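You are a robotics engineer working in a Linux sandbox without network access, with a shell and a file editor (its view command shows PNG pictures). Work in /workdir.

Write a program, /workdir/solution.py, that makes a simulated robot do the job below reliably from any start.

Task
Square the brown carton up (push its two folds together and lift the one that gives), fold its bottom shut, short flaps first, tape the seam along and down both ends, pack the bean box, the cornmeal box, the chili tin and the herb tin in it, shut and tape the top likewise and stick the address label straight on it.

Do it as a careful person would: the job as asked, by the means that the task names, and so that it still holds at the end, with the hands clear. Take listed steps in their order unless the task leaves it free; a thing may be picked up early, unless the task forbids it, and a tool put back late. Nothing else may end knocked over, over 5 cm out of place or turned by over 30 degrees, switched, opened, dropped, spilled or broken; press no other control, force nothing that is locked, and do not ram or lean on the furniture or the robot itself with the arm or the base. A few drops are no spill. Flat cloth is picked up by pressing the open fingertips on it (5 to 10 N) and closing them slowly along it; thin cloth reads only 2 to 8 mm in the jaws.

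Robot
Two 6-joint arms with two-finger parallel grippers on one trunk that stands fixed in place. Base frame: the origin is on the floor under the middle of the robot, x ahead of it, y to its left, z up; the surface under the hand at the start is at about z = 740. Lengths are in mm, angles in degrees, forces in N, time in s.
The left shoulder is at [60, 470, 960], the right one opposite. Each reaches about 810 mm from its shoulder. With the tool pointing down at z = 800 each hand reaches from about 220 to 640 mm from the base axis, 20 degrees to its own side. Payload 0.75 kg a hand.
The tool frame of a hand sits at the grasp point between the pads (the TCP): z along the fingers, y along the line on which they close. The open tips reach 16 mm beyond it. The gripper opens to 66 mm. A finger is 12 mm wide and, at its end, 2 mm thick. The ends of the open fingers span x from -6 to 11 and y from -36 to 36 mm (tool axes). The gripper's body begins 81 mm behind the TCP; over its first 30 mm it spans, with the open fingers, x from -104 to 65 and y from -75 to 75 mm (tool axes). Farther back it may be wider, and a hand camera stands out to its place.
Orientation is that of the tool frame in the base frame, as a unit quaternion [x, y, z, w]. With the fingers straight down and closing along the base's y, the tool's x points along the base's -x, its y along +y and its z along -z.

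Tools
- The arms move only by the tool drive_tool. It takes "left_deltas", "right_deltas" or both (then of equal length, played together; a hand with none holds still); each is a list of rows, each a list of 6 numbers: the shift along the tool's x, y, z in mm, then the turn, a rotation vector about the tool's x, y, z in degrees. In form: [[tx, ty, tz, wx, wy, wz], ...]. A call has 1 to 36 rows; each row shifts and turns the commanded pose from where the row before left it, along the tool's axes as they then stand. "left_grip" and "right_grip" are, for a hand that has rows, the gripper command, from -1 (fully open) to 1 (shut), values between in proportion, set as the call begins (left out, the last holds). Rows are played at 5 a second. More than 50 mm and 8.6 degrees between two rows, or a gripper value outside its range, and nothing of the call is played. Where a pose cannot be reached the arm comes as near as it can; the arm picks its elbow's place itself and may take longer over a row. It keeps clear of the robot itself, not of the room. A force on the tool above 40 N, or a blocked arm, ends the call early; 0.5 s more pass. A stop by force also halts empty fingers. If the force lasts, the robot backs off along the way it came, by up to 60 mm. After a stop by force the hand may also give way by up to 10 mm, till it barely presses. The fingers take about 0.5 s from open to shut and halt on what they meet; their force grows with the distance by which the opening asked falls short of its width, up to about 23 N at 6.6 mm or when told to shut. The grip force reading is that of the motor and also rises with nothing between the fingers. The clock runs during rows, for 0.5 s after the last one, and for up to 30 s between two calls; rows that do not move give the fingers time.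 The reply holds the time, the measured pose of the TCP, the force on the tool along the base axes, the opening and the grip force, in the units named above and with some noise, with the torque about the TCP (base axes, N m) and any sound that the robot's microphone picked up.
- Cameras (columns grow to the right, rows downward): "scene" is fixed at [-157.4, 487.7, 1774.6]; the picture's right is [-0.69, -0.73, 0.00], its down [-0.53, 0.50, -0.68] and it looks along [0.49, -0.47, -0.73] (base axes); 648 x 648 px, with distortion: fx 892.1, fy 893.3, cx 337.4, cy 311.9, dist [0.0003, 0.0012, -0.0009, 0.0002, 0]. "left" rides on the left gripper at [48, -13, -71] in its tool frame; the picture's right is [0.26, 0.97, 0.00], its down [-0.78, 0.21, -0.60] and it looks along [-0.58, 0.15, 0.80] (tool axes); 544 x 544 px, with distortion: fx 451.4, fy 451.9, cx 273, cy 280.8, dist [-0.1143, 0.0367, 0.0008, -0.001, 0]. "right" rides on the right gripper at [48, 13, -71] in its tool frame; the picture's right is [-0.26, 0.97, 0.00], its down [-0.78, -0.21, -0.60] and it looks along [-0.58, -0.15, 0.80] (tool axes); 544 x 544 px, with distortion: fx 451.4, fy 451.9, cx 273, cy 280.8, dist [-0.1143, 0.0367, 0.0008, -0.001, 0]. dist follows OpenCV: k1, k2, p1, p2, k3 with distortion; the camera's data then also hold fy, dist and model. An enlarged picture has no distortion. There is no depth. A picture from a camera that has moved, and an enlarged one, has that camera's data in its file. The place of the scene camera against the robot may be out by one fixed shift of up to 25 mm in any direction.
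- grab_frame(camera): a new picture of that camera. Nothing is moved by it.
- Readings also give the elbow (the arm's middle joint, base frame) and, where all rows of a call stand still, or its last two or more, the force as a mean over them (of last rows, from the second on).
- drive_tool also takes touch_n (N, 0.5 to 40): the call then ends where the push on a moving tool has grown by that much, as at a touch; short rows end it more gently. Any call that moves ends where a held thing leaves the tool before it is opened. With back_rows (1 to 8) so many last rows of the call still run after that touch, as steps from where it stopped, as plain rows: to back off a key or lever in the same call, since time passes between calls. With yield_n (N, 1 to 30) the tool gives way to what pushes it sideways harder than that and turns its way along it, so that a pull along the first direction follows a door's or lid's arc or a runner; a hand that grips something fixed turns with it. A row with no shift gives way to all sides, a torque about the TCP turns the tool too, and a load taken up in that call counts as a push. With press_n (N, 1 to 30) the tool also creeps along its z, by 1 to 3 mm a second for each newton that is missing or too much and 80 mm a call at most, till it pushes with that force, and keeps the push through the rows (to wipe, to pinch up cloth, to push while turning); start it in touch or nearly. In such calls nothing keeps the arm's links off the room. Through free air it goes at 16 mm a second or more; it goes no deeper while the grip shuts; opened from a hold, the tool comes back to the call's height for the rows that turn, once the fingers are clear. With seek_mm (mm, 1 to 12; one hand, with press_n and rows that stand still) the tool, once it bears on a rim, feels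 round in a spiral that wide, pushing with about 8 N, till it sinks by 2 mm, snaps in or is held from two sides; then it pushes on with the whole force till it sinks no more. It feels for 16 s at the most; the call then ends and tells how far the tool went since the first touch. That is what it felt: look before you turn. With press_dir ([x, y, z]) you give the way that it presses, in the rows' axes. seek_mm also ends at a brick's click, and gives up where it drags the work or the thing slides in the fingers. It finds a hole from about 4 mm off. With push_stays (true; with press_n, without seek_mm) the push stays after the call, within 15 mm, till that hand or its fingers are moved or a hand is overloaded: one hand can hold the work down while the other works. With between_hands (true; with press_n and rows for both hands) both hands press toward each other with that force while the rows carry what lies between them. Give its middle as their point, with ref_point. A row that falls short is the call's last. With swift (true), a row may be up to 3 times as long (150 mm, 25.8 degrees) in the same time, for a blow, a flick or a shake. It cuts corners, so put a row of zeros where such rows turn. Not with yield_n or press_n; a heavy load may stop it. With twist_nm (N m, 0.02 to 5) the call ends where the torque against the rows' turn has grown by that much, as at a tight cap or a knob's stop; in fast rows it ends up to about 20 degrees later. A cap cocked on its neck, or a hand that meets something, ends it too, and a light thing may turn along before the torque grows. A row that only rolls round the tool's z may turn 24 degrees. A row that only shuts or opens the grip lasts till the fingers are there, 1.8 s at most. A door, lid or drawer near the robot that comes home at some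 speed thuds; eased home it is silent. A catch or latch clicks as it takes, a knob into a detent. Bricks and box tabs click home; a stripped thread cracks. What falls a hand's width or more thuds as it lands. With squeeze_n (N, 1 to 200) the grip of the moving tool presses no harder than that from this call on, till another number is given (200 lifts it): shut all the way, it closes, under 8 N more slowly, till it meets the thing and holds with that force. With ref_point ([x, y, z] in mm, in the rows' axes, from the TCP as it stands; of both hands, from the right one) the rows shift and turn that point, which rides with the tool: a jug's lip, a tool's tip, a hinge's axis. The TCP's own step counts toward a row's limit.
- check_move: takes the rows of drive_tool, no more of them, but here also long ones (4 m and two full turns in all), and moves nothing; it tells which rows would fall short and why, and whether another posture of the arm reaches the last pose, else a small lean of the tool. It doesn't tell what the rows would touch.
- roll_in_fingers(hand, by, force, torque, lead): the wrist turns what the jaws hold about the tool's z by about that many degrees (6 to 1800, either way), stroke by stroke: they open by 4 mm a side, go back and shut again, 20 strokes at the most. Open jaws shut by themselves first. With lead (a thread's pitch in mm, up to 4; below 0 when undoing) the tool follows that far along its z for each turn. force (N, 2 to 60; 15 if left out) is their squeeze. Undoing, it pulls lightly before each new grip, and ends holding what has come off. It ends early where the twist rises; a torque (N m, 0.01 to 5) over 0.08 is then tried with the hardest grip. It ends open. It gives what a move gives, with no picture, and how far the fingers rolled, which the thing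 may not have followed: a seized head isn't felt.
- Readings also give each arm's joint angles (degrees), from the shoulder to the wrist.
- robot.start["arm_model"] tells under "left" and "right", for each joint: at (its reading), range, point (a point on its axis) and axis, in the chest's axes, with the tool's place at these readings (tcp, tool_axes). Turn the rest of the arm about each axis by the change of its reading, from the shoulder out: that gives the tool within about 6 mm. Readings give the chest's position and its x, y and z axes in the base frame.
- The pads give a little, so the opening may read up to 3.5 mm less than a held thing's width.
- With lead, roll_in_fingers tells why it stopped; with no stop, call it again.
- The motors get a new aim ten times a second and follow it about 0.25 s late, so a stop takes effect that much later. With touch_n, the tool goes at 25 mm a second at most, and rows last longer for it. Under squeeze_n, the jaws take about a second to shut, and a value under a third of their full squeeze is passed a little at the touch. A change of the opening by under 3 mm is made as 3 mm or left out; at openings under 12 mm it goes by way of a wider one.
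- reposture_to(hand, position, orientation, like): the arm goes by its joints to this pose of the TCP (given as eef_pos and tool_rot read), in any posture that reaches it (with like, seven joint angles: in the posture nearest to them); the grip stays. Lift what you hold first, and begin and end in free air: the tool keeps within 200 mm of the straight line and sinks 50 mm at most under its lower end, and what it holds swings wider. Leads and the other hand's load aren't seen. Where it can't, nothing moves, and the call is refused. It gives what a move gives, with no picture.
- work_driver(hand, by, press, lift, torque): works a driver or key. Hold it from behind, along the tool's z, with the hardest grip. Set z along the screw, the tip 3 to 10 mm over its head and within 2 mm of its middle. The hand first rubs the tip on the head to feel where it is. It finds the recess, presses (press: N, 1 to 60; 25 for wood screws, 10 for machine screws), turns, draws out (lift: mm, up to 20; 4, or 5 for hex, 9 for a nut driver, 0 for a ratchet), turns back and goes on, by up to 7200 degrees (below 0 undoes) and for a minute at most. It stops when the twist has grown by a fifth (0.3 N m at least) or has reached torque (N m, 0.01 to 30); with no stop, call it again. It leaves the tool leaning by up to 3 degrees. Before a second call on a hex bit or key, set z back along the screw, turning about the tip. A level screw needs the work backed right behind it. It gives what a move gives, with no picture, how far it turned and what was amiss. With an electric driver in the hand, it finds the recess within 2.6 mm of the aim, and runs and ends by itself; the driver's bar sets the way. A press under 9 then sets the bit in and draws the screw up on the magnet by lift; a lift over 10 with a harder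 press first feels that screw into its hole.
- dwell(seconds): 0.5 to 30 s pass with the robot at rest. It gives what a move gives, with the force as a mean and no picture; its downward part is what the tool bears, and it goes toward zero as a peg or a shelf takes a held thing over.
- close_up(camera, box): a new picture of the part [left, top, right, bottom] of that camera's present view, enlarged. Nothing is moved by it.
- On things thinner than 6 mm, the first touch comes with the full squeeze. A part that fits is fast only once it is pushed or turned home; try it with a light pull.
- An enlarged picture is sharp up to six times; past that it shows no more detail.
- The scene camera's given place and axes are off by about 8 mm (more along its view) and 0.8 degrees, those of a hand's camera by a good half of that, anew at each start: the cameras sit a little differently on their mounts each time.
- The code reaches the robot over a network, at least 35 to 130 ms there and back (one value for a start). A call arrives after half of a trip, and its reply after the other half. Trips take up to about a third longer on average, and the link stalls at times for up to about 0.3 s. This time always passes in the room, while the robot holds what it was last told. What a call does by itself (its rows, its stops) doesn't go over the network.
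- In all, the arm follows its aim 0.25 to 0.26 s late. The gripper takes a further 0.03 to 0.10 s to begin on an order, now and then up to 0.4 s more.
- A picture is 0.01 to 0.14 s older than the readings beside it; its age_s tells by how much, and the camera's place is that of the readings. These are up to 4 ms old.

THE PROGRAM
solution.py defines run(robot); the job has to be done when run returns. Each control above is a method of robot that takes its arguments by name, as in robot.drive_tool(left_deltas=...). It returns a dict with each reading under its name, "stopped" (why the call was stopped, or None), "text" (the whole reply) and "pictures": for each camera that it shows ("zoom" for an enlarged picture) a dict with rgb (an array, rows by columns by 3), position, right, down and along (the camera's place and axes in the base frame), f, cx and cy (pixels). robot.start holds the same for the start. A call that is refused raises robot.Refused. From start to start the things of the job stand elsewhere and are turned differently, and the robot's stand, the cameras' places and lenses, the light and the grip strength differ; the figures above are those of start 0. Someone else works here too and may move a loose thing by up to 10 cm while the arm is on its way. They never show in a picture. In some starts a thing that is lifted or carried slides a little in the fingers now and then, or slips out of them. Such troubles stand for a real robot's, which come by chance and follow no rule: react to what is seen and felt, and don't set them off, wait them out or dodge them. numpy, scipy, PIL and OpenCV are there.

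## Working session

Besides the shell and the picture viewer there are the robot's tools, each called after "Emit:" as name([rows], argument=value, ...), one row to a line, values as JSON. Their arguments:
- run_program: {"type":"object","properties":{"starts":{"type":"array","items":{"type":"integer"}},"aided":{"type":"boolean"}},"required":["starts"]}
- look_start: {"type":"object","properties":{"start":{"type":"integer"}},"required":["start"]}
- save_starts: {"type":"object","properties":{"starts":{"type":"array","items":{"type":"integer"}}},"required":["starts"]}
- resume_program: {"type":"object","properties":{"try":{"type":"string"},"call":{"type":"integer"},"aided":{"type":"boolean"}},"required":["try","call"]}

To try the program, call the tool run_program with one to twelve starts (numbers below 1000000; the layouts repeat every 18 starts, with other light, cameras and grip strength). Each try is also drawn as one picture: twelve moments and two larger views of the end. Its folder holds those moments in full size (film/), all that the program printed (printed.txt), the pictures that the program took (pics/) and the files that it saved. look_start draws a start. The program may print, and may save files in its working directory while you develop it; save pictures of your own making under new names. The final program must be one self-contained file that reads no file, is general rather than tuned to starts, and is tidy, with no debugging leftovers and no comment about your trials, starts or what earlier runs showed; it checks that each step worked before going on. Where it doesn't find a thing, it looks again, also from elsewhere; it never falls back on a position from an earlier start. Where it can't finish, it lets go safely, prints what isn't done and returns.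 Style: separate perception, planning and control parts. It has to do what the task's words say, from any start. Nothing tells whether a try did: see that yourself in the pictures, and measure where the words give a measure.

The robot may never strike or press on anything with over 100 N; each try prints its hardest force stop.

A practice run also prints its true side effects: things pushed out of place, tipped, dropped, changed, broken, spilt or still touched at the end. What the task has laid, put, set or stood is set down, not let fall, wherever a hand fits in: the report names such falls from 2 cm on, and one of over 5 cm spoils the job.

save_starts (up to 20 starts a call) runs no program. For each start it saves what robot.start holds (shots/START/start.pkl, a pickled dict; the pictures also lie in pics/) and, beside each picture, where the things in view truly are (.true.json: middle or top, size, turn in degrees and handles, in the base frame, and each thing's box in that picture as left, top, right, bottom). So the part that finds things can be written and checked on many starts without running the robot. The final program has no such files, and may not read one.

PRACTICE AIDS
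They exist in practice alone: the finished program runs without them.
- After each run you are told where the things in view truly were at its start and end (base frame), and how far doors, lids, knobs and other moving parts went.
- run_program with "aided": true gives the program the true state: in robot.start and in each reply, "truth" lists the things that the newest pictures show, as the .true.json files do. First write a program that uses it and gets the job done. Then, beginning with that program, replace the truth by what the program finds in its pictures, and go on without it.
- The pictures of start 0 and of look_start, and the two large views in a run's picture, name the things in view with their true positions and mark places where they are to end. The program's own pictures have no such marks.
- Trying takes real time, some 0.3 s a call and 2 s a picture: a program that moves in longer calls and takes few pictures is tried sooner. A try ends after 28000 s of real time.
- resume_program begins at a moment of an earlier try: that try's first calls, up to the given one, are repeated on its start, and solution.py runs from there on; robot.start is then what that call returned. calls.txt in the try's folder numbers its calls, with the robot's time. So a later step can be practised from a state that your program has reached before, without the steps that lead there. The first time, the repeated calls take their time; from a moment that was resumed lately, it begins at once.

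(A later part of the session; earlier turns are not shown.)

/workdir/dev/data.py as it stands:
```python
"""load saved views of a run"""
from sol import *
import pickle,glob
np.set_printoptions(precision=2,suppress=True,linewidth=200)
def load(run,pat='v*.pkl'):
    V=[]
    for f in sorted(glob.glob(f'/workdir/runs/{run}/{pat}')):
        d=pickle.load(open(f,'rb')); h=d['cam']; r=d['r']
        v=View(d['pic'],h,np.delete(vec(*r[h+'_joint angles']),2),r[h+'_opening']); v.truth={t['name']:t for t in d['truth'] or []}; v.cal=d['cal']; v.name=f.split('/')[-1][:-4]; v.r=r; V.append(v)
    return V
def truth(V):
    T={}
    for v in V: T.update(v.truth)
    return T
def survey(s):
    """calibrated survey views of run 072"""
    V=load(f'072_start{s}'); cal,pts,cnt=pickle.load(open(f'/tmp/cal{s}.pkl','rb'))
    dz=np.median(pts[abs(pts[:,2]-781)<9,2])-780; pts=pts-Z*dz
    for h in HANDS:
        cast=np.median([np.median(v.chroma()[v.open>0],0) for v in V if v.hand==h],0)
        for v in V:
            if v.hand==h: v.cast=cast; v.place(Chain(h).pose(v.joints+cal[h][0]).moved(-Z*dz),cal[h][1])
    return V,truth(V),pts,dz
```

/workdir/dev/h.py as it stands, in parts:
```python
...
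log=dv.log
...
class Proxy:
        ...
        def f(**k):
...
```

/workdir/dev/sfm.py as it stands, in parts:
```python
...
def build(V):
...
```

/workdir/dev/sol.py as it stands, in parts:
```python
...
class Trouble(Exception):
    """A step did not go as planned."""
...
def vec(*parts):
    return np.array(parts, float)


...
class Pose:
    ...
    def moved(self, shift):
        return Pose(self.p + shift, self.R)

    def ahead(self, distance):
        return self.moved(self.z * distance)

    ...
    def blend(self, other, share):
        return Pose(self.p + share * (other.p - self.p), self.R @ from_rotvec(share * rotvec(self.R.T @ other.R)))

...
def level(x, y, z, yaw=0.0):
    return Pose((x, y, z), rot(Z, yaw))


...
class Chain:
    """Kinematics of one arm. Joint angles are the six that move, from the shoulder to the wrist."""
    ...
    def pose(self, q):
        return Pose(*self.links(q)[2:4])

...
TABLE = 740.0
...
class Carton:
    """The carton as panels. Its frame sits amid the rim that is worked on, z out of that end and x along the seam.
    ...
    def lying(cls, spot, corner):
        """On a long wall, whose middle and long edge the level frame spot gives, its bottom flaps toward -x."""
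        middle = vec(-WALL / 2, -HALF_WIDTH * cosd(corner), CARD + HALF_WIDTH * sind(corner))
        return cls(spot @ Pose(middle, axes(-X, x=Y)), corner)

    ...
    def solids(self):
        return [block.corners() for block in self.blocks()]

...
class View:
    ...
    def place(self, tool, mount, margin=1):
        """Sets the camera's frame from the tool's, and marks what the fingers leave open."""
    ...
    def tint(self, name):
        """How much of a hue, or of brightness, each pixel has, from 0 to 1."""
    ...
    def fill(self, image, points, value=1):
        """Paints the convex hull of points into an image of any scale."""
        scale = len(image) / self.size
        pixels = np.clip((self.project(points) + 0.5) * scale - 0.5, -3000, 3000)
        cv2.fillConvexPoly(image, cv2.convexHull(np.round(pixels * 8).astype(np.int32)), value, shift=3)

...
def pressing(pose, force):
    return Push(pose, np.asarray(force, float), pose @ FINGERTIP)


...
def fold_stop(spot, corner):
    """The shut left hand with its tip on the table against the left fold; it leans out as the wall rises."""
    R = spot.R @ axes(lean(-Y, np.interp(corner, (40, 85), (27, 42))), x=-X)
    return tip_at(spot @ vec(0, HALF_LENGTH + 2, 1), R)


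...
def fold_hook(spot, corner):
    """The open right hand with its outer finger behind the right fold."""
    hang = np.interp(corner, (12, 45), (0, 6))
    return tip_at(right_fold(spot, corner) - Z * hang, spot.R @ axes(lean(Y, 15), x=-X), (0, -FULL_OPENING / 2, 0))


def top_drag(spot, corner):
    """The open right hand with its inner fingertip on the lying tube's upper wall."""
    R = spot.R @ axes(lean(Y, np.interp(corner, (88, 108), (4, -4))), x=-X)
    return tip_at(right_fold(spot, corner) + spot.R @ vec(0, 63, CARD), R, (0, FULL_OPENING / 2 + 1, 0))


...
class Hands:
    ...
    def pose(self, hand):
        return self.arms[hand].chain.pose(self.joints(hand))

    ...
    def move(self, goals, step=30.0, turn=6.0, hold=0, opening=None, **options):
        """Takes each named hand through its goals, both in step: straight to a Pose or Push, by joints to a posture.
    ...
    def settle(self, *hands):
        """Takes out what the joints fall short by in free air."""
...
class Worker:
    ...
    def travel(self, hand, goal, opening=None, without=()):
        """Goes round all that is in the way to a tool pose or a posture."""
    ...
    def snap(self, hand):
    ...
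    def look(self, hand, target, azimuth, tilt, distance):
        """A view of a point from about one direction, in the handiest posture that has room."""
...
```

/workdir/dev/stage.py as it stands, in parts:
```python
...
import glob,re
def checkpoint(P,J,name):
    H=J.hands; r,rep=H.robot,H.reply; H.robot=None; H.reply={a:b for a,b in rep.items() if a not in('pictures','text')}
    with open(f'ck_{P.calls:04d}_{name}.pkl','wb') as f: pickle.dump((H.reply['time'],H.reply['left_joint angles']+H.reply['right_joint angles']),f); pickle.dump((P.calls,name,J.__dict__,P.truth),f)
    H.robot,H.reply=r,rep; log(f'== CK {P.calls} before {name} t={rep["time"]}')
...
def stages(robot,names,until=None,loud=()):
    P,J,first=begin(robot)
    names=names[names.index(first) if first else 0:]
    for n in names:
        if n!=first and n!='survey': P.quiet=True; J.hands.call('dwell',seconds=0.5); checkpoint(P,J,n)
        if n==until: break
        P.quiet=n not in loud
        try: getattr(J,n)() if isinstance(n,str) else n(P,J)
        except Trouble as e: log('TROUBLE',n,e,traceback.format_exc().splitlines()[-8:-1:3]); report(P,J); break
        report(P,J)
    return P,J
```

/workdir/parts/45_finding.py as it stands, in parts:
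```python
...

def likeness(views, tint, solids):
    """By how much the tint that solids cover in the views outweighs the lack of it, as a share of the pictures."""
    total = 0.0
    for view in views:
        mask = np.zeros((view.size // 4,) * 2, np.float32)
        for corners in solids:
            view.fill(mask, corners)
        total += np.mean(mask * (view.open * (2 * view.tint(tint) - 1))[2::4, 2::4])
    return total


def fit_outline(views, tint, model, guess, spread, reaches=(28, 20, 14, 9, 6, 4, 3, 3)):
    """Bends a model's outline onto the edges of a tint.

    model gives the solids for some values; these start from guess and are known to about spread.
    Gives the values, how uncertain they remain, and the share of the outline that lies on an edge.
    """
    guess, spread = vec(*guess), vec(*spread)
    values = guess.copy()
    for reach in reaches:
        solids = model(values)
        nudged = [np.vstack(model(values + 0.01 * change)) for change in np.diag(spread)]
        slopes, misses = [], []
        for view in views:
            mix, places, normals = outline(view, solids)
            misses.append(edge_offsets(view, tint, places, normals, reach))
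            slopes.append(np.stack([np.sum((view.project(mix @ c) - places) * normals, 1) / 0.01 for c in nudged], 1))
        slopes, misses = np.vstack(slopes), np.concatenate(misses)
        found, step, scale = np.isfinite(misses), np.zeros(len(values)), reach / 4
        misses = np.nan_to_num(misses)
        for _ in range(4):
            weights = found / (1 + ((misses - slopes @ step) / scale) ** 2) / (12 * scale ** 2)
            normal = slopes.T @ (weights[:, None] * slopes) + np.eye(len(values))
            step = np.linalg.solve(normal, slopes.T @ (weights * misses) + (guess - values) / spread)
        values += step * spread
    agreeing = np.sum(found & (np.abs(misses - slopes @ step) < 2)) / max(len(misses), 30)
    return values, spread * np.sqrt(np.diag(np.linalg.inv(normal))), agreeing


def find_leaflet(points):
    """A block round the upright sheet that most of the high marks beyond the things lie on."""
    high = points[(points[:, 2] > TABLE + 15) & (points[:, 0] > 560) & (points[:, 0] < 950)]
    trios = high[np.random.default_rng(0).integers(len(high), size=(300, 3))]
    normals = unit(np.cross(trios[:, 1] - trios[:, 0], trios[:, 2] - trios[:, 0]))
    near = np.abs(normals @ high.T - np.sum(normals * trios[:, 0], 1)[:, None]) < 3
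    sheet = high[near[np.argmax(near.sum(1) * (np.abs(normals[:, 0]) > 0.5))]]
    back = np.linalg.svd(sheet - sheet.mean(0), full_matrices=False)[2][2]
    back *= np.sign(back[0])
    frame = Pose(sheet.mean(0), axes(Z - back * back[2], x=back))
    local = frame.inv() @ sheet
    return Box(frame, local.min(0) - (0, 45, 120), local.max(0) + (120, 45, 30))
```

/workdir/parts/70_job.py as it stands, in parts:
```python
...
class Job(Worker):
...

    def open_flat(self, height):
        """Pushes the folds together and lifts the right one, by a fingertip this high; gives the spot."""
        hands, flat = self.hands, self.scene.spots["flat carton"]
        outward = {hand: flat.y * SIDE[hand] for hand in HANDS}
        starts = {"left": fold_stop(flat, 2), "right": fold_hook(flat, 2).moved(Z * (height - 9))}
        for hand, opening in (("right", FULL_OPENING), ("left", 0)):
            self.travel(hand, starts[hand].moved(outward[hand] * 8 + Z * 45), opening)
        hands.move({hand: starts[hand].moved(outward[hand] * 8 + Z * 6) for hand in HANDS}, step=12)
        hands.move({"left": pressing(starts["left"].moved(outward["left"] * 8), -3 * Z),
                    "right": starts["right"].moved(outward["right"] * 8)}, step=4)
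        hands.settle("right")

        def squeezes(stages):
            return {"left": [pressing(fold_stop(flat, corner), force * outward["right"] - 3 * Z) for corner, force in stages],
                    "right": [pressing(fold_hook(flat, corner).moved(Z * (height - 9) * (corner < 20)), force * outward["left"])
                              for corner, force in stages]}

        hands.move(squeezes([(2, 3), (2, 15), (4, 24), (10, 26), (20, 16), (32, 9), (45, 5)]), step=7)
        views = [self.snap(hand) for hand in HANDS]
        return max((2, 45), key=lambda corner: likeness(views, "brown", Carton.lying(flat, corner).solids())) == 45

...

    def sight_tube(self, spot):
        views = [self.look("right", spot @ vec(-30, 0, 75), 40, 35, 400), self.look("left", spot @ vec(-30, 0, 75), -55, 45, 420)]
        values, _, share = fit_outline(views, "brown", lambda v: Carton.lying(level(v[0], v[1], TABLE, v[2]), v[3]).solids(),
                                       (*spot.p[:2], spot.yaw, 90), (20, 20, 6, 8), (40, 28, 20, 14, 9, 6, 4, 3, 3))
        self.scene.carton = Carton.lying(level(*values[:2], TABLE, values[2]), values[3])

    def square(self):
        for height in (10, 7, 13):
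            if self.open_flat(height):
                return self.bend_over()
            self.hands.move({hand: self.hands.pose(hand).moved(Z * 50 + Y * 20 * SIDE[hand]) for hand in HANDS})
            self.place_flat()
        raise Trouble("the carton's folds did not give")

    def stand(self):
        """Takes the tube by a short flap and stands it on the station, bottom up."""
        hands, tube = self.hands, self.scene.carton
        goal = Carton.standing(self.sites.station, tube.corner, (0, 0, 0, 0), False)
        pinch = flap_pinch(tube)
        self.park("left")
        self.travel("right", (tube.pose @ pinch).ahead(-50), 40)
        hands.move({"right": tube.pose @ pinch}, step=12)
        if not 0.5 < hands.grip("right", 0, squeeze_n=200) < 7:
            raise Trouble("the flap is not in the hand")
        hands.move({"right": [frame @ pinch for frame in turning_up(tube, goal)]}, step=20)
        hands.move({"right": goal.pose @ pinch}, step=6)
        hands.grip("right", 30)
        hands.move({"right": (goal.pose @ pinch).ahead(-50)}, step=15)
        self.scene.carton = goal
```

Emit:
run_program(starts=[9], aided=true)

```text
start 9: the program ran to its end; ended at 313 s after 166 calls; force stops 0; side effects: none; picture: runs/073_start9/film.png
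truly, at the start (base frame, mm): brown carton middle [389.0, -235.0, 742.0], turned -118.0 degrees; bean box middle [282.0, -37.0, 760.0], turned -14.0 degrees; brown carton inside top [350.0, -214.0, 818.0], turned -118.0 degrees; cornmeal box middle [427.0, -15.0, 760.0], turned 56.0 degrees; chili tin middle [262.0, 57.0, 760.0], turned 108.0 degrees; herb tin middle [442.0, 104.0, 760.0], turned -178.0 degrees; address label middle [570.0, 36.0, 815.0], turned -102.0 degrees; brown carton left bottom flap middle [331.0, -164.0, 748.0], turned to 0.0 degrees (shut 90.0, open 0.0); brown carton front bottom flap middle [311.0, -193.0, 742.0], turned to 0.0 degrees (shut 90.0, open 0.0); brown carton left wall middle [406.0, -204.0, 748.0], turned to 2.0 degrees (shut 90.0, open 0.0); brown carton back bottom flap middle [240.0, -325.0, 751.0], turned to 0.0 degrees (shut 90.0, open 0.0); brown carton back wall middle [318.0, -367.0, 751.0], turned to 178.0 degrees (shut 90.0, open 0.0); brown carton right bottom flap middle [227.0, -358.0, 744.0], turned to -0.0 degrees (shut 90.0, open 0.0); brown carton left top flap middle [481.0, -244.0, 748.0], turned to 0.0 degrees (shut 90.0, open 0.0); brown carton front top flap middle [468.0, -277.0, 742.0], turned to 0.0 degrees (shut 90.0, open 0.0); brown carton right wall middle [302.0, -398.0, 744.0], turned to 2.0 degrees (shut 90.0, open 0.0)
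truly, at the end (base frame, mm): brown carton middle [376.0, -159.0, 742.0], turned -91.0 degrees; bean box middle [338.0, 183.0, 760.0], turned 0.0 degrees; brown carton inside top [332.0, -158.0, 818.0], turned -91.0 degrees; cornmeal box middle [515.0, 203.0, 760.0], turned 60.0 degrees; chili tin middle [262.0, 57.0, 760.0], turned 108.0 degrees; herb tin middle [609.0, 172.0, 760.0], turned -178.0 degrees; address label middle [570.0, 36.0, 815.0], turned -102.0 degrees; brown carton back bottom flap middle [285.0, -292.0, 812.0], turned to 0.1 degrees (shut 90.0, open 0.0); brown carton right bottom flap middle [288.0, -335.0, 775.0], turned to 0.0 degrees (shut 90.0, open 0.0); brown carton back wall middle [374.0, -293.0, 812.0], turned to 153.6 degrees (shut 90.0, open 0.0); brown carton right wall middle [373.0, -337.0, 775.0], turned to 26.4 degrees (shut 90.0, open 0.0); brown carton front bottom flap middle [287.0, -157.0, 742.0], turned to 0.1 degrees (shut 90.0, open 0.0); brown carton left bottom flap middle [292.0, -114.0, 779.0], turned to 0.0 degrees (shut 90.0, open 0.0); brown carton back top flap middle [463.0, -295.0, 812.0], turned to 0.0 degrees (shut 90.0, open 0.0); brown carton right top flap middle [458.0, -338.0, 775.0], turned to 0.0 degrees (shut 90.0, open 0.0); brown carton left wall middle [377.0, -115.0, 779.0], turned to 26.4 degrees (shut 90.0, open 0.0)
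truly, parts that move: brown carton left bottom flap turns from 90 (shut) to 0 (open) degrees: 0 at the start, 0 to 0 on the way, 0 at the end; brown carton front bottom flap turns from 90 (shut) to 0 (open) degrees: 0 at the start, 0 to 0.1 on the way, 0.1 at the end; brown carton left wall turns from 90 (shut) to 0 (open) degrees: 2 at the start, 2 to 83.4 on the way, 26.4 at the end; brown carton back bottom flap turns from 90 (shut) to 0 (open) degrees: 0 at the start, 0 to 0.1 on the way, 0.1 at the end; brown carton back wall turns from 90 (shut) to 0 (open) degrees: 178 at the start, 96.6 to 178 on the way, 153.6 at the end; brown carton right bottom flap turns from 90 (shut) to 0 (open) degrees: -0 at the start, -0 to -0 on the way, 0 at the end; brown carton left top flap turns from 90 (shut) to 0 (open) degrees: 0 at the start, 0 to 0 on the way, 0 at the end; brown carton front top flap turns from 90 (shut) to 0 (open) degrees: 0 at the start, 0 to 0.1 on the way, 0.1 at the end
```

```bash
cd /workdir; N=70 W=150 ./last 5 300 $(cd runs/073_start9; ls v*.jpg | tail -20)
```

```text
/workdir/runs/073_start9
   carton [389.0, -235.0, 742.0] -118.0 0 in [350.0, -214.0, 818.0] kb=0 kt=0 kw=178 fb=0 ft=0 lb=0 lt=0 lw=2 rb=-0 rt=-0 rw=2
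   est [ 390.4 -233.2  740. ] -118.0
== CK 67 before make_room t=142.8
   carton [389.0, -235.0, 742.0] -118.0 0 in [350.0, -214.0, 818.0] kb=0 kt=0 kw=178 fb=0 ft=0 lb=0 lt=0 lw=2 rb=-0 rt=-0 rw=2
   est [ 390.4 -233.2  740. ] -118.0
== CK 109 before place_flat t=205.5
#110 l [ 374  525 1018] e [ 1.6  0.3 -2.7] F [ 4 -1  1] op 62.2 q [-10 -19 120   0  59   0] 
#111 r [ 302 -343 1067] e [ 3.  -0.   0.6] F [-3 -1 -2] op 65.9 q [  5 -18 112  30  88  46] 
#113 r [ 423 -175  803] e [-0.8 -1.8  0.1] F [-3 -2  0] op 0.0 q [38 31 95  3 47  4] 
#114 r [ 423 -174  766] e [-0.3 -0.8  0.3] F [0 1 2] op 0.0 q [38 36 95  3 42  4] 
#115 r [395 -54 763] e [ 9.1 -4.8 -0.2] F [-3 -6  6] op 0.0 q [ 49  46  74   4  52 -11] 
#116 r [390 -47 813] e [-5.   7.7 -0.2] F [ 1 -1 -2] op 0.0 q [ 50  42  73   4  58 -11] 
#118 r [ 300 -332 1066] e [-1.6 -1.4 -2.7] F [3 2 1] op 65.7 q [ 30  -4  95   0 105 -15] 
#120 r [404 -74 807] e [0.  0.1 3.9] F [-4 -4  1] op 0.0 q [47 40 77  3 56  5] 
#121 r [407 -74 770] e [2.6 0.  3.8] F [1 0 2] op 0.0 q [47 44 77  3 51  5] 
#122 r [397 -52 764] e [10.9 -2.8  1.1] F [-2 -4  6] op 0.0 q [ 49  47  73   4  53 -12] 
#123 r [391 -44 814] e [-6.   8.  -0.4] F [-1  0 -2] op 0.0 q [ 50  42  72   4  59 -11] 
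#125 r [ 299 -235 1067] e [-1.1  3.  -1.7] F [3 3 2] op 65.7 q [ 49   6  82  -9 107 -24] 
#127 r [ 316 -335  803] e [ 0.2  0.9 -0.1] F [0 1 2] op 0.0 q [ 24   8 136   8  31   3] 
#128 r [ 314 -337  765] e [-2.  -1.3 -1.4] F [1 0 2] op 0.0 q [ 24  15 137  11  23   1] 
#129 r [ 385 -339  765] e [-2.1  1.2  1.5] F [-5 -2  4] op 0.0 q [ 18  23 122  10  33 -20] 
#130 r [ 391 -339  815] e [5.6 0.6 0.5] F [ 0  0 -2] op 0.0 q [ 18  15 120   8  41 -18] 
#132 r [ 304 -237 1066] e [ 1.5 -1.3 -1.7] F [ 0 -1 -3] op 65.7 q [29 -3 96 24 91 40] 
#134 r [344 -50 803] e [-1.3 -0.8  0.4] F [-2 -4  1] op 0.0 q [54 38 82  4 55 15] 
#135 r [346 -49 767] e [0.3 0.2 1.3] F [1 1 1] op 0.0 q [54 42 82  5 50 14] 
#136 r [382 -43 763] e [-5.2  7.4  0.2] F [-6 -3  7] op 0.0 q [51 47 74  4 53 18] 
#137 r [389 -44 813] e [ 7.3 -1.3 -0.1] F [ 1  1 -3] op 0.0 q [51 42 73  3 58 19] 
#139 r [ 307 -222 1068] e [-1.3  2.  -0.6] F [2 3 2] op 65.9 q [ 43   9  78   3 108   0] 
   carton [389.0, -235.0, 742.0] -118.0 0 in [332.0, -112.0, 818.0] kb=0 kt=0 kw=178 fb=0 ft=0 lb=0 lt=0 lw=2 rb=0 rt=0 rw=2
   est [ 377.8 -112.1  740. ] -90.9
== CK 142 before square t=263.1
#143 r [ 376 -348  818] e [-0.2  4.1 -1. ] F [0 1 1] op 65.9 q [ 12  13 125  22  39  -4] 
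#144 l [384  16 799] e [ 1.3  0.8 -1.1] F [-2  4  1] op 0.0 q [48 40 84 29 38 26] 
#145 l [386  13 765] e [ 3.3 -2.4  3.3] F [-1  2  2] op 0.0 q [48 44 83 33 34 22] 
#145 r [ 376 -351  778] e [-0.5  1.1 -1.4] F [1 0 2] op 65.9 q [ 11  19 126  27  33 -10] 
#146 l [384  15 754] e [ 2.2 -0.5 -0.9] F [0 2 3] op 0.0 q [48 45 83 33 33 22] 
#146 r [ 375 -352  773] e [-1.1  0.7 -0.9] F [1 1 1] op 65.9 q [ 11  20 127  27  32 -10] 
#147 r [ 376 -353  773] e [-0.1 -0.7 -0.8] F [ 1  0 -2] op 65.9 q [ 11  20 127  28  32 -11] 
#148 l [380   4 753] e [-1.9 -4.  -1.7] F [3 0 3] op 0.0 q [48 46 82 36 33 20] 
#148 r [ 381 -305  869] e [ 4.1 -4.8  1. ] F [-1 -8  2] op 65.9 q [ 19   8 119  18  48   8] 
#151 l [387 -70 753] e [ 6.1  6.8 -1.6] F [-3 10  1] op 0.0 q [51 55 70 54 30  8] 
#151 r [ 382 -290  915] e [ 4.4 -2.4  3.6] F [-1 -3  5] op 65.9 q [ 21   4 114  16  55  14] 
#152 r [ 381 -296  908] e [ 3.9 -8.5 -2.9] F [-2 -5  7] op 65.9 q [ 26   7 111   3  60  26] 
#153 l [387  52 899] e [ 3.8 -1.1 -6.4] F [ 3 -3 -1] op 0.0 q [40 24 97 51 40  4] 
#154 r [ 379 -178  863] e [-0.3 -4.1 -8.7] F [-3 -4  0] op 65.9 q [43 25 92 -2 65 46] 
#155 r [ 378 -253  958] e [-0.   2.1 -3.4] F [ 0  1 -2] op 65.9 q [34  8 99  0 73 35] 
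#156 r [ 219 -312 1079] e [ 3.2 -0.5  1.8] F [2 1 2] op 65.9 q [ 41 -30 114   3  88  -5] 
#158 l [ 224   -3 1053] e [ 4.8 -2.   1.7] F [ 1 -3  0] op 65.9 q [ 61   3 100  39  40  40] 
   carton [375.0, -160.0, 742.0] -91.0 0 in [331.0, -159.0, 818.0] kb=0 kt=0 kw=151 fb=0 ft=0 lb=0 lt=0 lw=29 rb=0 rt=0 rw=29
   est [ 326.2 -181.1  818.3] yaw 88.9 corner 94.6 [0. 0. 0. 0.]
== CK 161 before stand t=301.8
#162 l [ 375  527 1021] e [ 2.1  2.3 -0. ] F [2 0 0] op 65.9 q [-10 -19 119   0  60   0] 
#163 r [ 232 -290  870] e [ 0.5  0.6 -1.6] F [1 1 1] op 40.0 q [ 74 -10 152 -58  44 121] 
#164 r [ 263 -291  831] e [ 1.3  0.2 -1.3] F [-2 -2  1] op 40.0 q [ 66   1 152 -76  35 135] 
#165 r [ 264 -290  831] e [ 2.4  1.7 -1.2] F [-1 -1  2] op 0.0 q [ 65   1 152 -76  35 135] 
TROUBLE stand the flap is not in the hand ['Traceback (most recent call last):', '         ~~~~~~~~~~~~^^']
   carton [376.0, -159.0, 742.0] -91.0 0 in [332.0, -158.0, 818.0] kb=0 kt=0 kw=154 fb=0 ft=0 lb=0 lt=0 lw=26 rb=0 rt=0 rw=26
   est [ 326.2 -181.1  818.3] yaw 88.9 corner 94.6 [0. 0. 0. 0.]
[([385.0, -120.0], 0), ([385.0, -200.0], 0), ([380.0, -115.0], -8)]
```

View /workdir/pics/a.jpg

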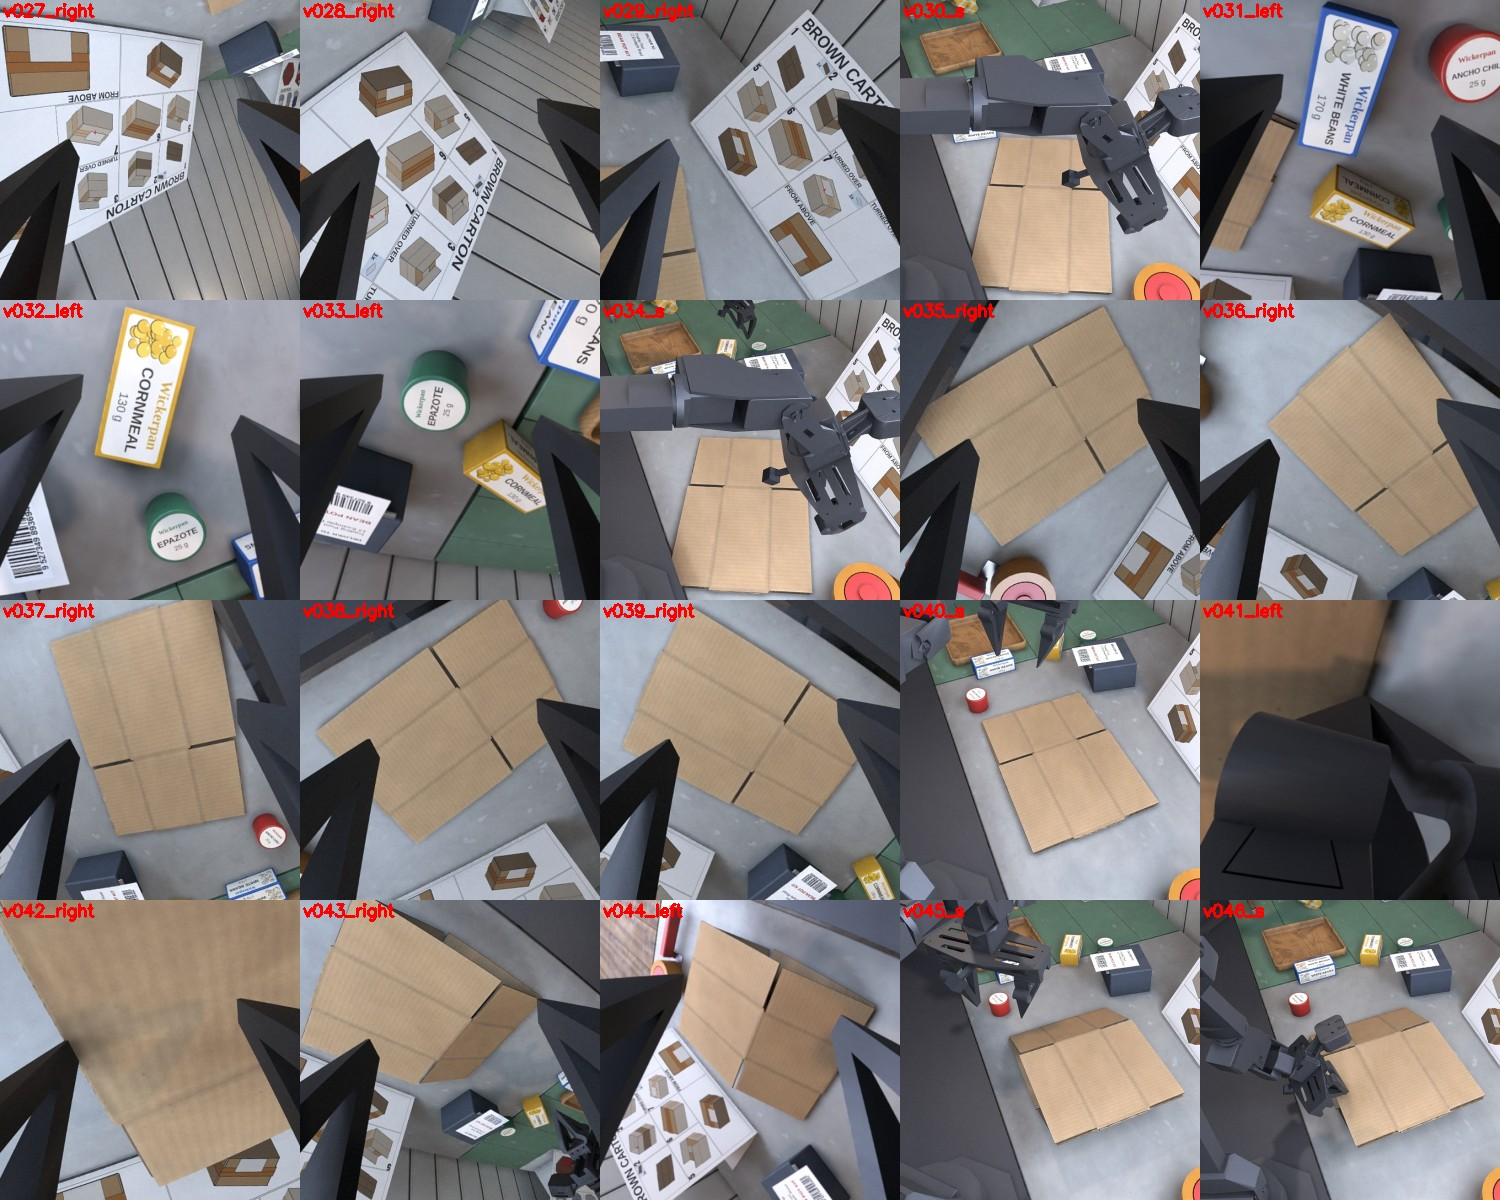

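```bash
cd /workdir; python3 - <<'E'
p='parts/45_finding.py'; s=open(p).read()
a=s.index("def likeness"); b=s.index("def fit_outline")
s=s[:a]+'''def likeness(views, tint, solids):
    """By how much the tint that solids cover in the views outweighs the lack of it, as a share of the pictures."""
    total = 0.0
    for view in views:
        mask = np.zeros((view.size // 4,) * 2, np.float32)
        for corners in solids:
            view.fill(mask, corners)
        total += np.mean(mask * view.open[2::4, 2::4] * (2 * np.minimum(1.5 * view.tint(tint)[2::4, 2::4], 1) - 1))
    return total


def climb(views, tint, model, starts, spread):
    """From the likeliest of the starts, steps a model's values for as long as its likeness to the views grows."""
    def merit(values):
        return likeness(views, tint, model(values))

    best, values = max(((merit(start), vec(*start)) for start in starts), key=lambda pair: pair[0])
    for size in (1, 0.5, 0.25):
        for _ in range(8):
            trials = [values + sign * size * step for step in np.diag(spread) for sign in (-1, 1)]
            merits = [merit(trial) for trial in trials]
            if max(merits) < best + 1e-4:
                break
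            best, values = max(merits), trials[np.argmax(merits)]
    return values


'''+s[b:]
s=s.replace('''def find_leaflet(''','''def find_carton(views, build, starts, spread):
    """The values for which build gives the carton that the views show; None if its outline does not agree."""
    def model(values):
        return build(values).solids()

    values, _, agreeing = fit_outline(views, "brown", model, climb(views, "brown", model, starts, spread), spread)
    return values if agreeing > 0.5 else None


def find_leaflet(''')
s=s.replace("reaches=(28, 20, 14, 9, 6, 4, 3, 3)","reaches=(20, 14, 9, 6, 4, 3, 3)")
open(p,'w').write(s)
E
./build; cat > /tmp/t.py <<'E'
from data import *
import time
def views(run,pat):
    V=load(run,pat)
    for v in V:
        o,m,sh=v.cal[v.hand]; c=Chain(v.hand); c.shoulder=sh; v.place(c.pose(v.joints+o),m); v.cast=CAST[v.hand]
    return V
fh=open('runs/073_start9/ck_0142_square.pkl','rb'); pickle.load(fh); d=pickle.load(fh)[2]; CAST=d['casts']
V=views('073_start9','v04[34]*.pkl')
b=lambda v:Carton.lying(level(v[0],v[1],TABLE,v[2]),v[3]); m=lambda v:b(v).solids()
t=time.time(); x=climb(V,'brown',m,[(378,-200+dy,0,c) for c in range(2,136,22) for dy in(-50,0,50,100)],(16,16,5,10)); print(x,time.time()-t)
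print(fit_outline(V,'brown',m,x,(16,16,5,10)),time.time()-t)
V=views('073_start9','v04[12]*.pkl'); print([[round(likeness([v],'brown',m((378,-112,-1,c))),2) for c in(2,20,45,60)] for v in V])
E
./py /tmp/t.py
```

```text
[ 378.  -158.     0.    26.5] 0.1180570125579834
(array([ 377.19, -159.16,   -0.82,   28.18]), array([0.4 , 0.53, 0.19, 0.4 ]), np.float64(0.6390243902439025)) 0.17427968978881836
[[np.float32(0.19), np.float32(0.18), np.float32(0.17), np.float32(0.16)], [np.float32(0.45), np.float32(0.49), np.float32(0.58), np.float32(0.31)]]
```

```bash
cd /workdir; python3 - <<'E'
p='parts/70_job.py'; s=open(p).read()
a=s.index("    def open_flat"); b=s.index("    def stand(self)")
s=s[:a]+'''    def sight_tube(self, spot):
        """Finds the lying carton, however far it is open; gives its spot and its corner's angle."""
        def build(values):
            return Carton.lying(level(*values[:2], TABLE, values[2]), values[3])

        starts = [(spot.p[0], spot.p[1] + shift, spot.yaw, corner) for corner in range(2, 136, 22) for shift in (-50, 0, 50, 100)]
        views, middle = [], spot @ vec(-30, 0, 75)
        for round_ in range(2):
            views += [self.look("right", middle, 40 + 40 * round_, 35, 400), self.look("left", middle, -55 - 25 * round_, 45, 420)]
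            values = find_carton(views, build, starts, (16, 16, 5, 10))
            if values is not None:
                self.scene.spots.pop("flat carton", None)
                self.scene.carton = build(values)
                return level(*values[:2], TABLE, values[2]), max(values[3], 2)
        raise Trouble("the carton is not to be made out")

    def lift_fold(self, spot, corner, rise):
        """Pushes the folds together and lifts the right one, rise above its middle; True if it came along."""
        hands = self.hands
        outward = {hand: spot.y * SIDE[hand] for hand in HANDS}
        starts = {"left": fold_stop(spot, corner).moved(outward["left"] * 8),
                  "right": fold_hook(spot, corner).moved(outward["right"] * 8 + Z * rise)}
        for hand, opening in (("right", FULL_OPENING), ("left", 0)):
            self.travel(hand, starts[hand].ahead(-50), opening)
        hands.move({hand: starts[hand].moved(Z * 6) for hand in HANDS}, step=12)
        hands.move({"left": pressing(starts["left"], -3 * Z), "right": starts["right"]}, step=4)
        hands.settle("right")
        stages = [(corner, 3)] + [stage for stage in ((2.1, 15), (4, 24), (10, 26), (20, 16), (32, 9), (45, 5)) if stage[0] > corner]
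        hands.move({"left": [pressing(fold_stop(spot, angle), force * outward["right"] - 3 * Z) for angle, force in stages],
                    "right": [pressing(fold_hook(spot, angle).moved(Z * rise * (angle < 20)), force * outward["left"])
                              for angle, force in stages]}, step=7)
        view = self.snap("right")
        return max((corner, 45), key=lambda angle: likeness([view], "brown", Carton.lying(spot, angle).solids())) >= 45

    def bend_over(self, spot, corner):
        """Opens the carton on, and bends it so far past square that it springs back to square; gives its spot."""
        hands, tube = self.hands, spot.moved(spot.y * ((self.sites.tube.p - spot.p) @ spot.y))
        stages = [(spot.blend(tube, share), corner + (90 - corner) * share) for share in np.linspace(0.1, 1, 10)]
        hands.move({"left": [pressing(fold_stop(*stage).moved(Z * 3), -4 * spot.y) for stage in stages],
                    "right": [pressing(fold_hook(*stage), 4 * spot.y) for stage in stages]}, step=12)
        hands.move({"right": pressing(top_drag(tube, 90), 4 * spot.y - 18 * Z)}, step=5, turn=3)
        away = fold_stop(tube, 90).ahead(-30)
        hands.move({"left": [away, away.moved(tube.y * 110 + Z * 130)]})
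        hands.move({"right": [pressing(top_drag(tube, angle), np.interp(angle, (100, 135), (-18, -7)) * Z + 3 * spot.y)
                              for angle in np.linspace(94, 135, 10)]}, step=8, hold=3)
        hands.move({"right": [pressing(top_drag(tube, angle), -4 * Z) for angle in np.linspace(130, 105, 6)]
                    + [top_drag(tube, 100).moved(Z * 50)]}, step=12)
        return tube

    def square(self):
        spot, corner = self.scene.spots["flat carton"], 2
        for rise in (1, -2, 4, 1, 7):
            if self.lift_fold(spot, corner, rise):
                spot = self.bend_over(spot, max(corner, 45))
            else:
                self.hands.move({hand: self.hands.pose(hand).ahead(-50).moved(Y * 10 * SIDE[hand]) for hand in HANDS})
            self.scene.carton = Carton.lying(spot, 90)
            spot, corner = self.sight_tube(spot)
            if corner > 80:
                return
        raise Trouble("the carton would not stay square")

'''+s[b:]
open(p,'w').write(s)
p='dev/stage.py'; s=open(p).read()
s=s.replace("def checkpoint(",'''_fit=sol.fit_outline
def _logged(*a,**k):
    r=_fit(*a,**k); log('   fit',r[0],'+-',r[1],round(r[2],2)); return r
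sol.fit_outline=_logged
def checkpoint(''')
s=s.replace("traceback.format_exc().splitlines()[-8:-1:3]","[f'{f.name}:{f.lineno}' for f in traceback.extract_tb(e.__traceback__)[1:]]")
open(p,'w').write(s)
E
./build
```

```text
(no output)
```

Emit:
resume_program(try="073_start9", call=142, aided=true)

```text
start 9: the program ran to its end; ended at 358 s after 45 calls; force stops 0; side effects: none; picture: runs/074_start9/film.png
truly, at the start (base frame, mm): brown carton middle [389.0, -235.0, 742.0], turned -118.0 degrees; bean box middle [282.0, -37.0, 760.0], turned -14.0 degrees; brown carton inside top [350.0, -214.0, 818.0], turned -118.0 degrees; cornmeal box middle [427.0, -15.0, 760.0], turned 56.0 degrees; chili tin middle [262.0, 57.0, 760.0], turned 108.0 degrees; herb tin middle [442.0, 104.0, 760.0], turned -178.0 degrees; address label middle [570.0, 36.0, 815.0], turned -102.0 degrees; brown carton left bottom flap middle [331.0, -164.0, 748.0], turned to 0.0 degrees (shut 90.0, open 0.0); brown carton front bottom flap middle [311.0, -193.0, 742.0], turned to 0.0 degrees (shut 90.0, open 0.0); brown carton left wall middle [406.0, -204.0, 748.0], turned to 2.0 degrees (shut 90.0, open 0.0); brown carton back bottom flap middle [240.0, -325.0, 751.0], turned to 0.0 degrees (shut 90.0, open 0.0); brown carton back wall middle [318.0, -367.0, 751.0], turned to 178.0 degrees (shut 90.0, open 0.0); brown carton right bottom flap middle [227.0, -358.0, 744.0], turned to -0.0 degrees (shut 90.0, open 0.0); brown carton left top flap middle [481.0, -244.0, 748.0], turned to 0.0 degrees (shut 90.0, open 0.0); brown carton front top flap middle [468.0, -277.0, 742.0], turned to 0.0 degrees (shut 90.0, open 0.0); brown carton right wall middle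 [302.0, -398.0, 744.0], turned to 2.0 degrees (shut 90.0, open 0.0)
truly, at the end (base frame, mm): brown carton middle [378.0, -14.0, 866.0], turned -168.0 degrees; brown carton inside top [394.0, -89.0, 911.0], turned -168.0 degrees; chili tin middle [262.0, 57.0, 760.0], turned 108.0 degrees; herb tin middle [609.0, 172.0, 760.0], turned -178.0 degrees; address label middle [570.0, 36.0, 815.0], turned -102.0 degrees; brown carton right bottom flap middle [264.0, -113.0, 951.0], turned to -0.4 degrees (shut 90.0, open 0.0); brown carton back bottom flap middle [370.0, -168.0, 955.0], turned to -1.4 degrees (shut 90.0, open 0.0); brown carton right wall middle [264.0, -114.0, 866.0], turned to 74.3 degrees (shut 90.0, open 0.0); brown carton back wall middle [370.0, -167.0, 866.0], turned to 105.7 degrees (shut 90.0, open 0.0); brown carton front bottom flap middle [378.0, -14.0, 955.0], turned to 0.1 degrees (shut 90.0, open 0.0); brown carton right top flap middle [264.0, -113.0, 782.0], turned to 0.0 degrees (shut 90.0, open 0.0); brown carton left bottom flap middle [483.0, -67.0, 951.0], turned to 0.0 degrees (shut 90.0, open 0.0); brown carton back top flap middle [370.0, -167.0, 778.0], turned to 0.1 degrees (shut 90.0, open 0.0); brown carton left wall middle [483.0, -67.0, 866.0], turned to 74.3 degrees (shut 90.0, open 0.0); brown carton front top flap middle [378.0, -14.0, 778.0], turned to 0.2 degrees (shut 90.0, open 0.0); brown carton left top flap middle [483.0, -67.0, 782.0], turned to 0.0 degrees (shut 90.0, open 0.0)
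truly, parts that move: brown carton left bottom flap turns from 90 (shut) to 0 (open) degrees: 0 at the start, 0 to 0 on the way, 0 at the end; brown carton front bottom flap turns from 90 (shut) to 0 (open) degrees: 0 at the start, 0 to 0.1 on the way, 0.1 at the end; brown carton left wall turns from 90 (shut) to 0 (open) degrees: 2 at the start, 2 to 135 on the way, 74.3 at the end; brown carton back bottom flap turns from 90 (shut) to 0 (open) degrees: 0 at the start, -4.1 to 0 on the way, -1.4 at the end; brown carton back wall turns from 90 (shut) to 0 (open) degrees: 178 at the start, 45 to 178 on the way, 105.7 at the end; brown carton right bottom flap turns from 90 (shut) to 0 (open) degrees: -0 at the start, -5 to -0 on the way, -0.4 at the end; brown carton left top flap turns from 90 (shut) to 0 (open) degrees: 0 at the start, 0 to 0 on the way, 0 at the end; brown carton front top flap turns from 90 (shut) to 0 (open) degrees: 0 at the start, 0 to 0.2 on the way, 0.2 at the end
```

```bash
cd /workdir; N=50 W=150 ./last 5 300
```

```text
/workdir/runs/074_start9
#145 l [383  15 761] e [0.3 0.4 0.1] F [-3  4  1] op 0.0 q [48 44 84 33 34 22] 
#145 r [ 377 -353  779] e [ 0.4 -0.5 -0.9] F [1 0 1] op 65.9 q [ 11  19 126  27  33 -10] 
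#146 l [382  15 754] e [-0.1 -0.1 -0.8] F [-3  5  5] op 0.0 q [48 45 84 34 34 21] 
#146 r [ 377 -353  773] e [ 0.6 -0.9 -0.6] F [0 0 2] op 65.9 q [ 11  20 126  27  32 -10] 
#147 r [ 375 -352  773] e [-1.5  0.7 -0.9] F [ 2  0 -1] op 65.9 q [ 11  20 126  28  32 -11] 
#148 r [ 377 -353  773] e [ 0.2 -1.  -0.8] F [ 2  0 -2] op 65.9 q [ 11  20 126  27  32 -10] 
#149 l [382   4 754] e [-0.6 -3.3 -1. ] F [3 1 1] op 0.0 q [48 46 82 35 33 20] 
#149 r [ 381 -305  868] e [ 3.3 -4.5  0.4] F [ 0 -8  0] op 65.9 q [ 19   8 120  18  46   8] 
#151 l [382 -78 757] e [ 1.  -0.5  1.6] F [-3  8  1] op 0.0 q [52 55 70 54 30  8] 
#151 r [ 380 -277  917] e [2.2 4.8 5.5] F [-1 -2  5] op 65.9 q [ 23   4 114  16  55  15] 
#152 r [ 379 -280  910] e [ 1.7  1.9 -1.4] F [ 1 -3 17] op 65.9 q [ 29   7 109   2  60  28] 
#153 l [384  53 900] e [ 1.3  0.4 -5.5] F [ 3 -2 -1] op 0.0 q [40 24 97 51 40  4] 
#154 r [ 376 -169  869] e [-3.1  5.1 -2. ] F [-3 -5  5] op 65.7 q [44 24 92 -2 65 46] 
#155 r [ 377 -253  960] e [-1.   1.8 -1. ] F [-1  0 -3] op 65.9 q [34  7 99  0 73 35] 
#156 r [ 217 -310 1082] e [1.6 1.5 4.7] F [2 2 2] op 65.9 q [ 42 -30 114   3  88  -4] 
#158 l [ 221   -3 1050] e [ 2.2 -1.8 -1.9] F [ 3 -3  1] op 65.9 q [ 61   3 101  39  39  40] 
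   fit [ 373.2 -202.7   -0.1   79. ] +- [0.4 0.7 0.2 0.4] 0.55
#160 r [ 377 -333  957] e [1.4 1.7 1.6] F [-2  0  0] op 65.9 q [ 15  -2 114  16  64   8] 
#161 l [379 -41 792] e [ 2.6 -0.9  0.9] F [-2  2  2] op 27.2 q [50 45 81 53 30  8] 
#162 l [377 -71 761] e [1.2 1.  1.7] F [-2  4  2] op 0.3 q [52 53 72 51 29 12] 
#162 r [ 378 -323  914] e [ 2.1 -1.   1.4] F [ 1 -1  1] op 65.9 q [ 16   1 117  17  56   8] 
#163 l [377 -72 753] e [ 0.6  0.5 -0.2] F [-3  5  6] op 0.1 q [52 54 72 51 29 11] 
#163 r [ 378 -322  909] e [ 2.1 -0.1  2.2] F [0 0 1] op 65.9 q [ 16   2 118  17  55   7] 
#164 r [ 375 -322  907] e [-0.2  0.   0. ] F [ 1 -1  2] op 65.9 q [ 16   2 118  17  55   7] 
#165 l [378 -79 754] e [2.3 1.7 0.5] F [-2  7  4] op 0.4 q [52 55 69 49 30 14] 
#165 r [ 376 -311  908] e [ 0.   2.9 -0.7] F [-3 -2 -1] op 65.9 q [ 18   3 117  17  55   8] 
#167 l [371 -83 754] e [-5.1 -5.4 -2.4] F [ 4 -2 -2] op 0.1 q [53 55 71 56 29  8] 
#167 r [ 375 -282  910] e [-1.   0.7 -1.6] F [-3 -5  0] op 65.9 q [ 23   4 115  16  55  14] 
#168 r [ 372 -278  909] e [-3.8  3.8 -2.3] F [-6 -5 18] op 65.8 q [ 29   7 110   4  60  27] 
#169 l [379  53 901] e [ 3.3 -0.1 -4.4] F [ 2 -3 -2] op 0.3 q [41 23 98 52 39  5] 
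#170 r [ 374 -172  870] e [-1.9  1.3 -1.3] F [-3 -5  7] op 65.4 q [44 24 93 -2 65 45] 
#171 r [ 374 -253  958] e [-1.7  2.2 -3.7] F [ 0  1 -1] op 65.9 q [35  7 99  0 73 35] 
#172 r [ 211 -314 1076] e [-1.3 -1.5 -1.6] F [2 1 2] op 65.9 q [ 42 -31 116   3  88  -5] 
#174 l [ 219   -2 1048] e [ 2.9 -0.2 -3.7] F [ 2 -4  0] op 65.9 q [ 62   2 101  39  38  40] 
   fit [ 372.9 -206.7    1.1   85.8] +- [0.5 0.4 0.2 0.3] 0.61
   carton [371.0, -207.0, 742.0] -89.0 0 in [326.0, -208.0, 818.0] kb=0 kt=0 kw=93 fb=0 ft=0 lb=0 lt=0 lw=87 rb=0 rt=0 rw=87
   est [ 322.5 -213.2  818.3] yaw 91.1 corner 85.8 [0. 0. 0. 0.]
== CK 177 before stand t=334.1
#178 l [ 376  526 1021] e [2.8 1.3 0. ] F [3 0 1] op 65.9 q [-10 -19 119   0  60   0] 
#179 r [ 233 -327  870] e [ 0.8 -0.5 -1.3] F [0 0 2] op 40.0 q [ 70 -18 159 -60  41 116] 
#180 r [ 263 -325  832] e [ 0.7  0.7 -0.3] F [-2 -2  2] op 40.0 q [ 60  -4 159 -85  31 136] 
#181 r [ 264 -325  832] e [ 1.5  0.6 -0.7] F [-2 -1  0] op 2.4 q [ 60  -4 159 -85  31 137] 
#182 r [ 266 -113 1006] e [-1.3  0.  -1.9] F [-1  0  1] op 2.4 q [ 47 -10 126  59  32 101] 
#183 r [ 266 -113  978] e [-1.3  0.2 -0.1] F [ 0 -1  2] op 2.4 q [ 47  -7 130  69  28  89] 
#184 r [ 266 -113  977] e [-1.6  0.1 -1.2] F [0 1 2] op 30.4 q [ 47  -7 130  70  28  88] 
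#185 r [ 260 -152 1010] e [-1.6  0.3  0.6] F [2 3 0] op 30.4 q [ 42 -16 132  60  35  97] 
   carton [378.0, -14.0, 866.0] -168.0 90 in [394.0, -89.0, 911.0] kb=-1 kt=0 kw=106 fb=0 ft=0 lb=0 lt=0 lw=74 rb=-0 rt=0 rw=74
   est [ 380.  -115.   916.5] yaw -8.0 corner 85.8 [0. 0. 0. 0.]
== CK 187 before shut t=357.4
[([385.0, -120.0], 0), ([385.0, -200.0], 0), ([380.0, -115.0], -8)]
```

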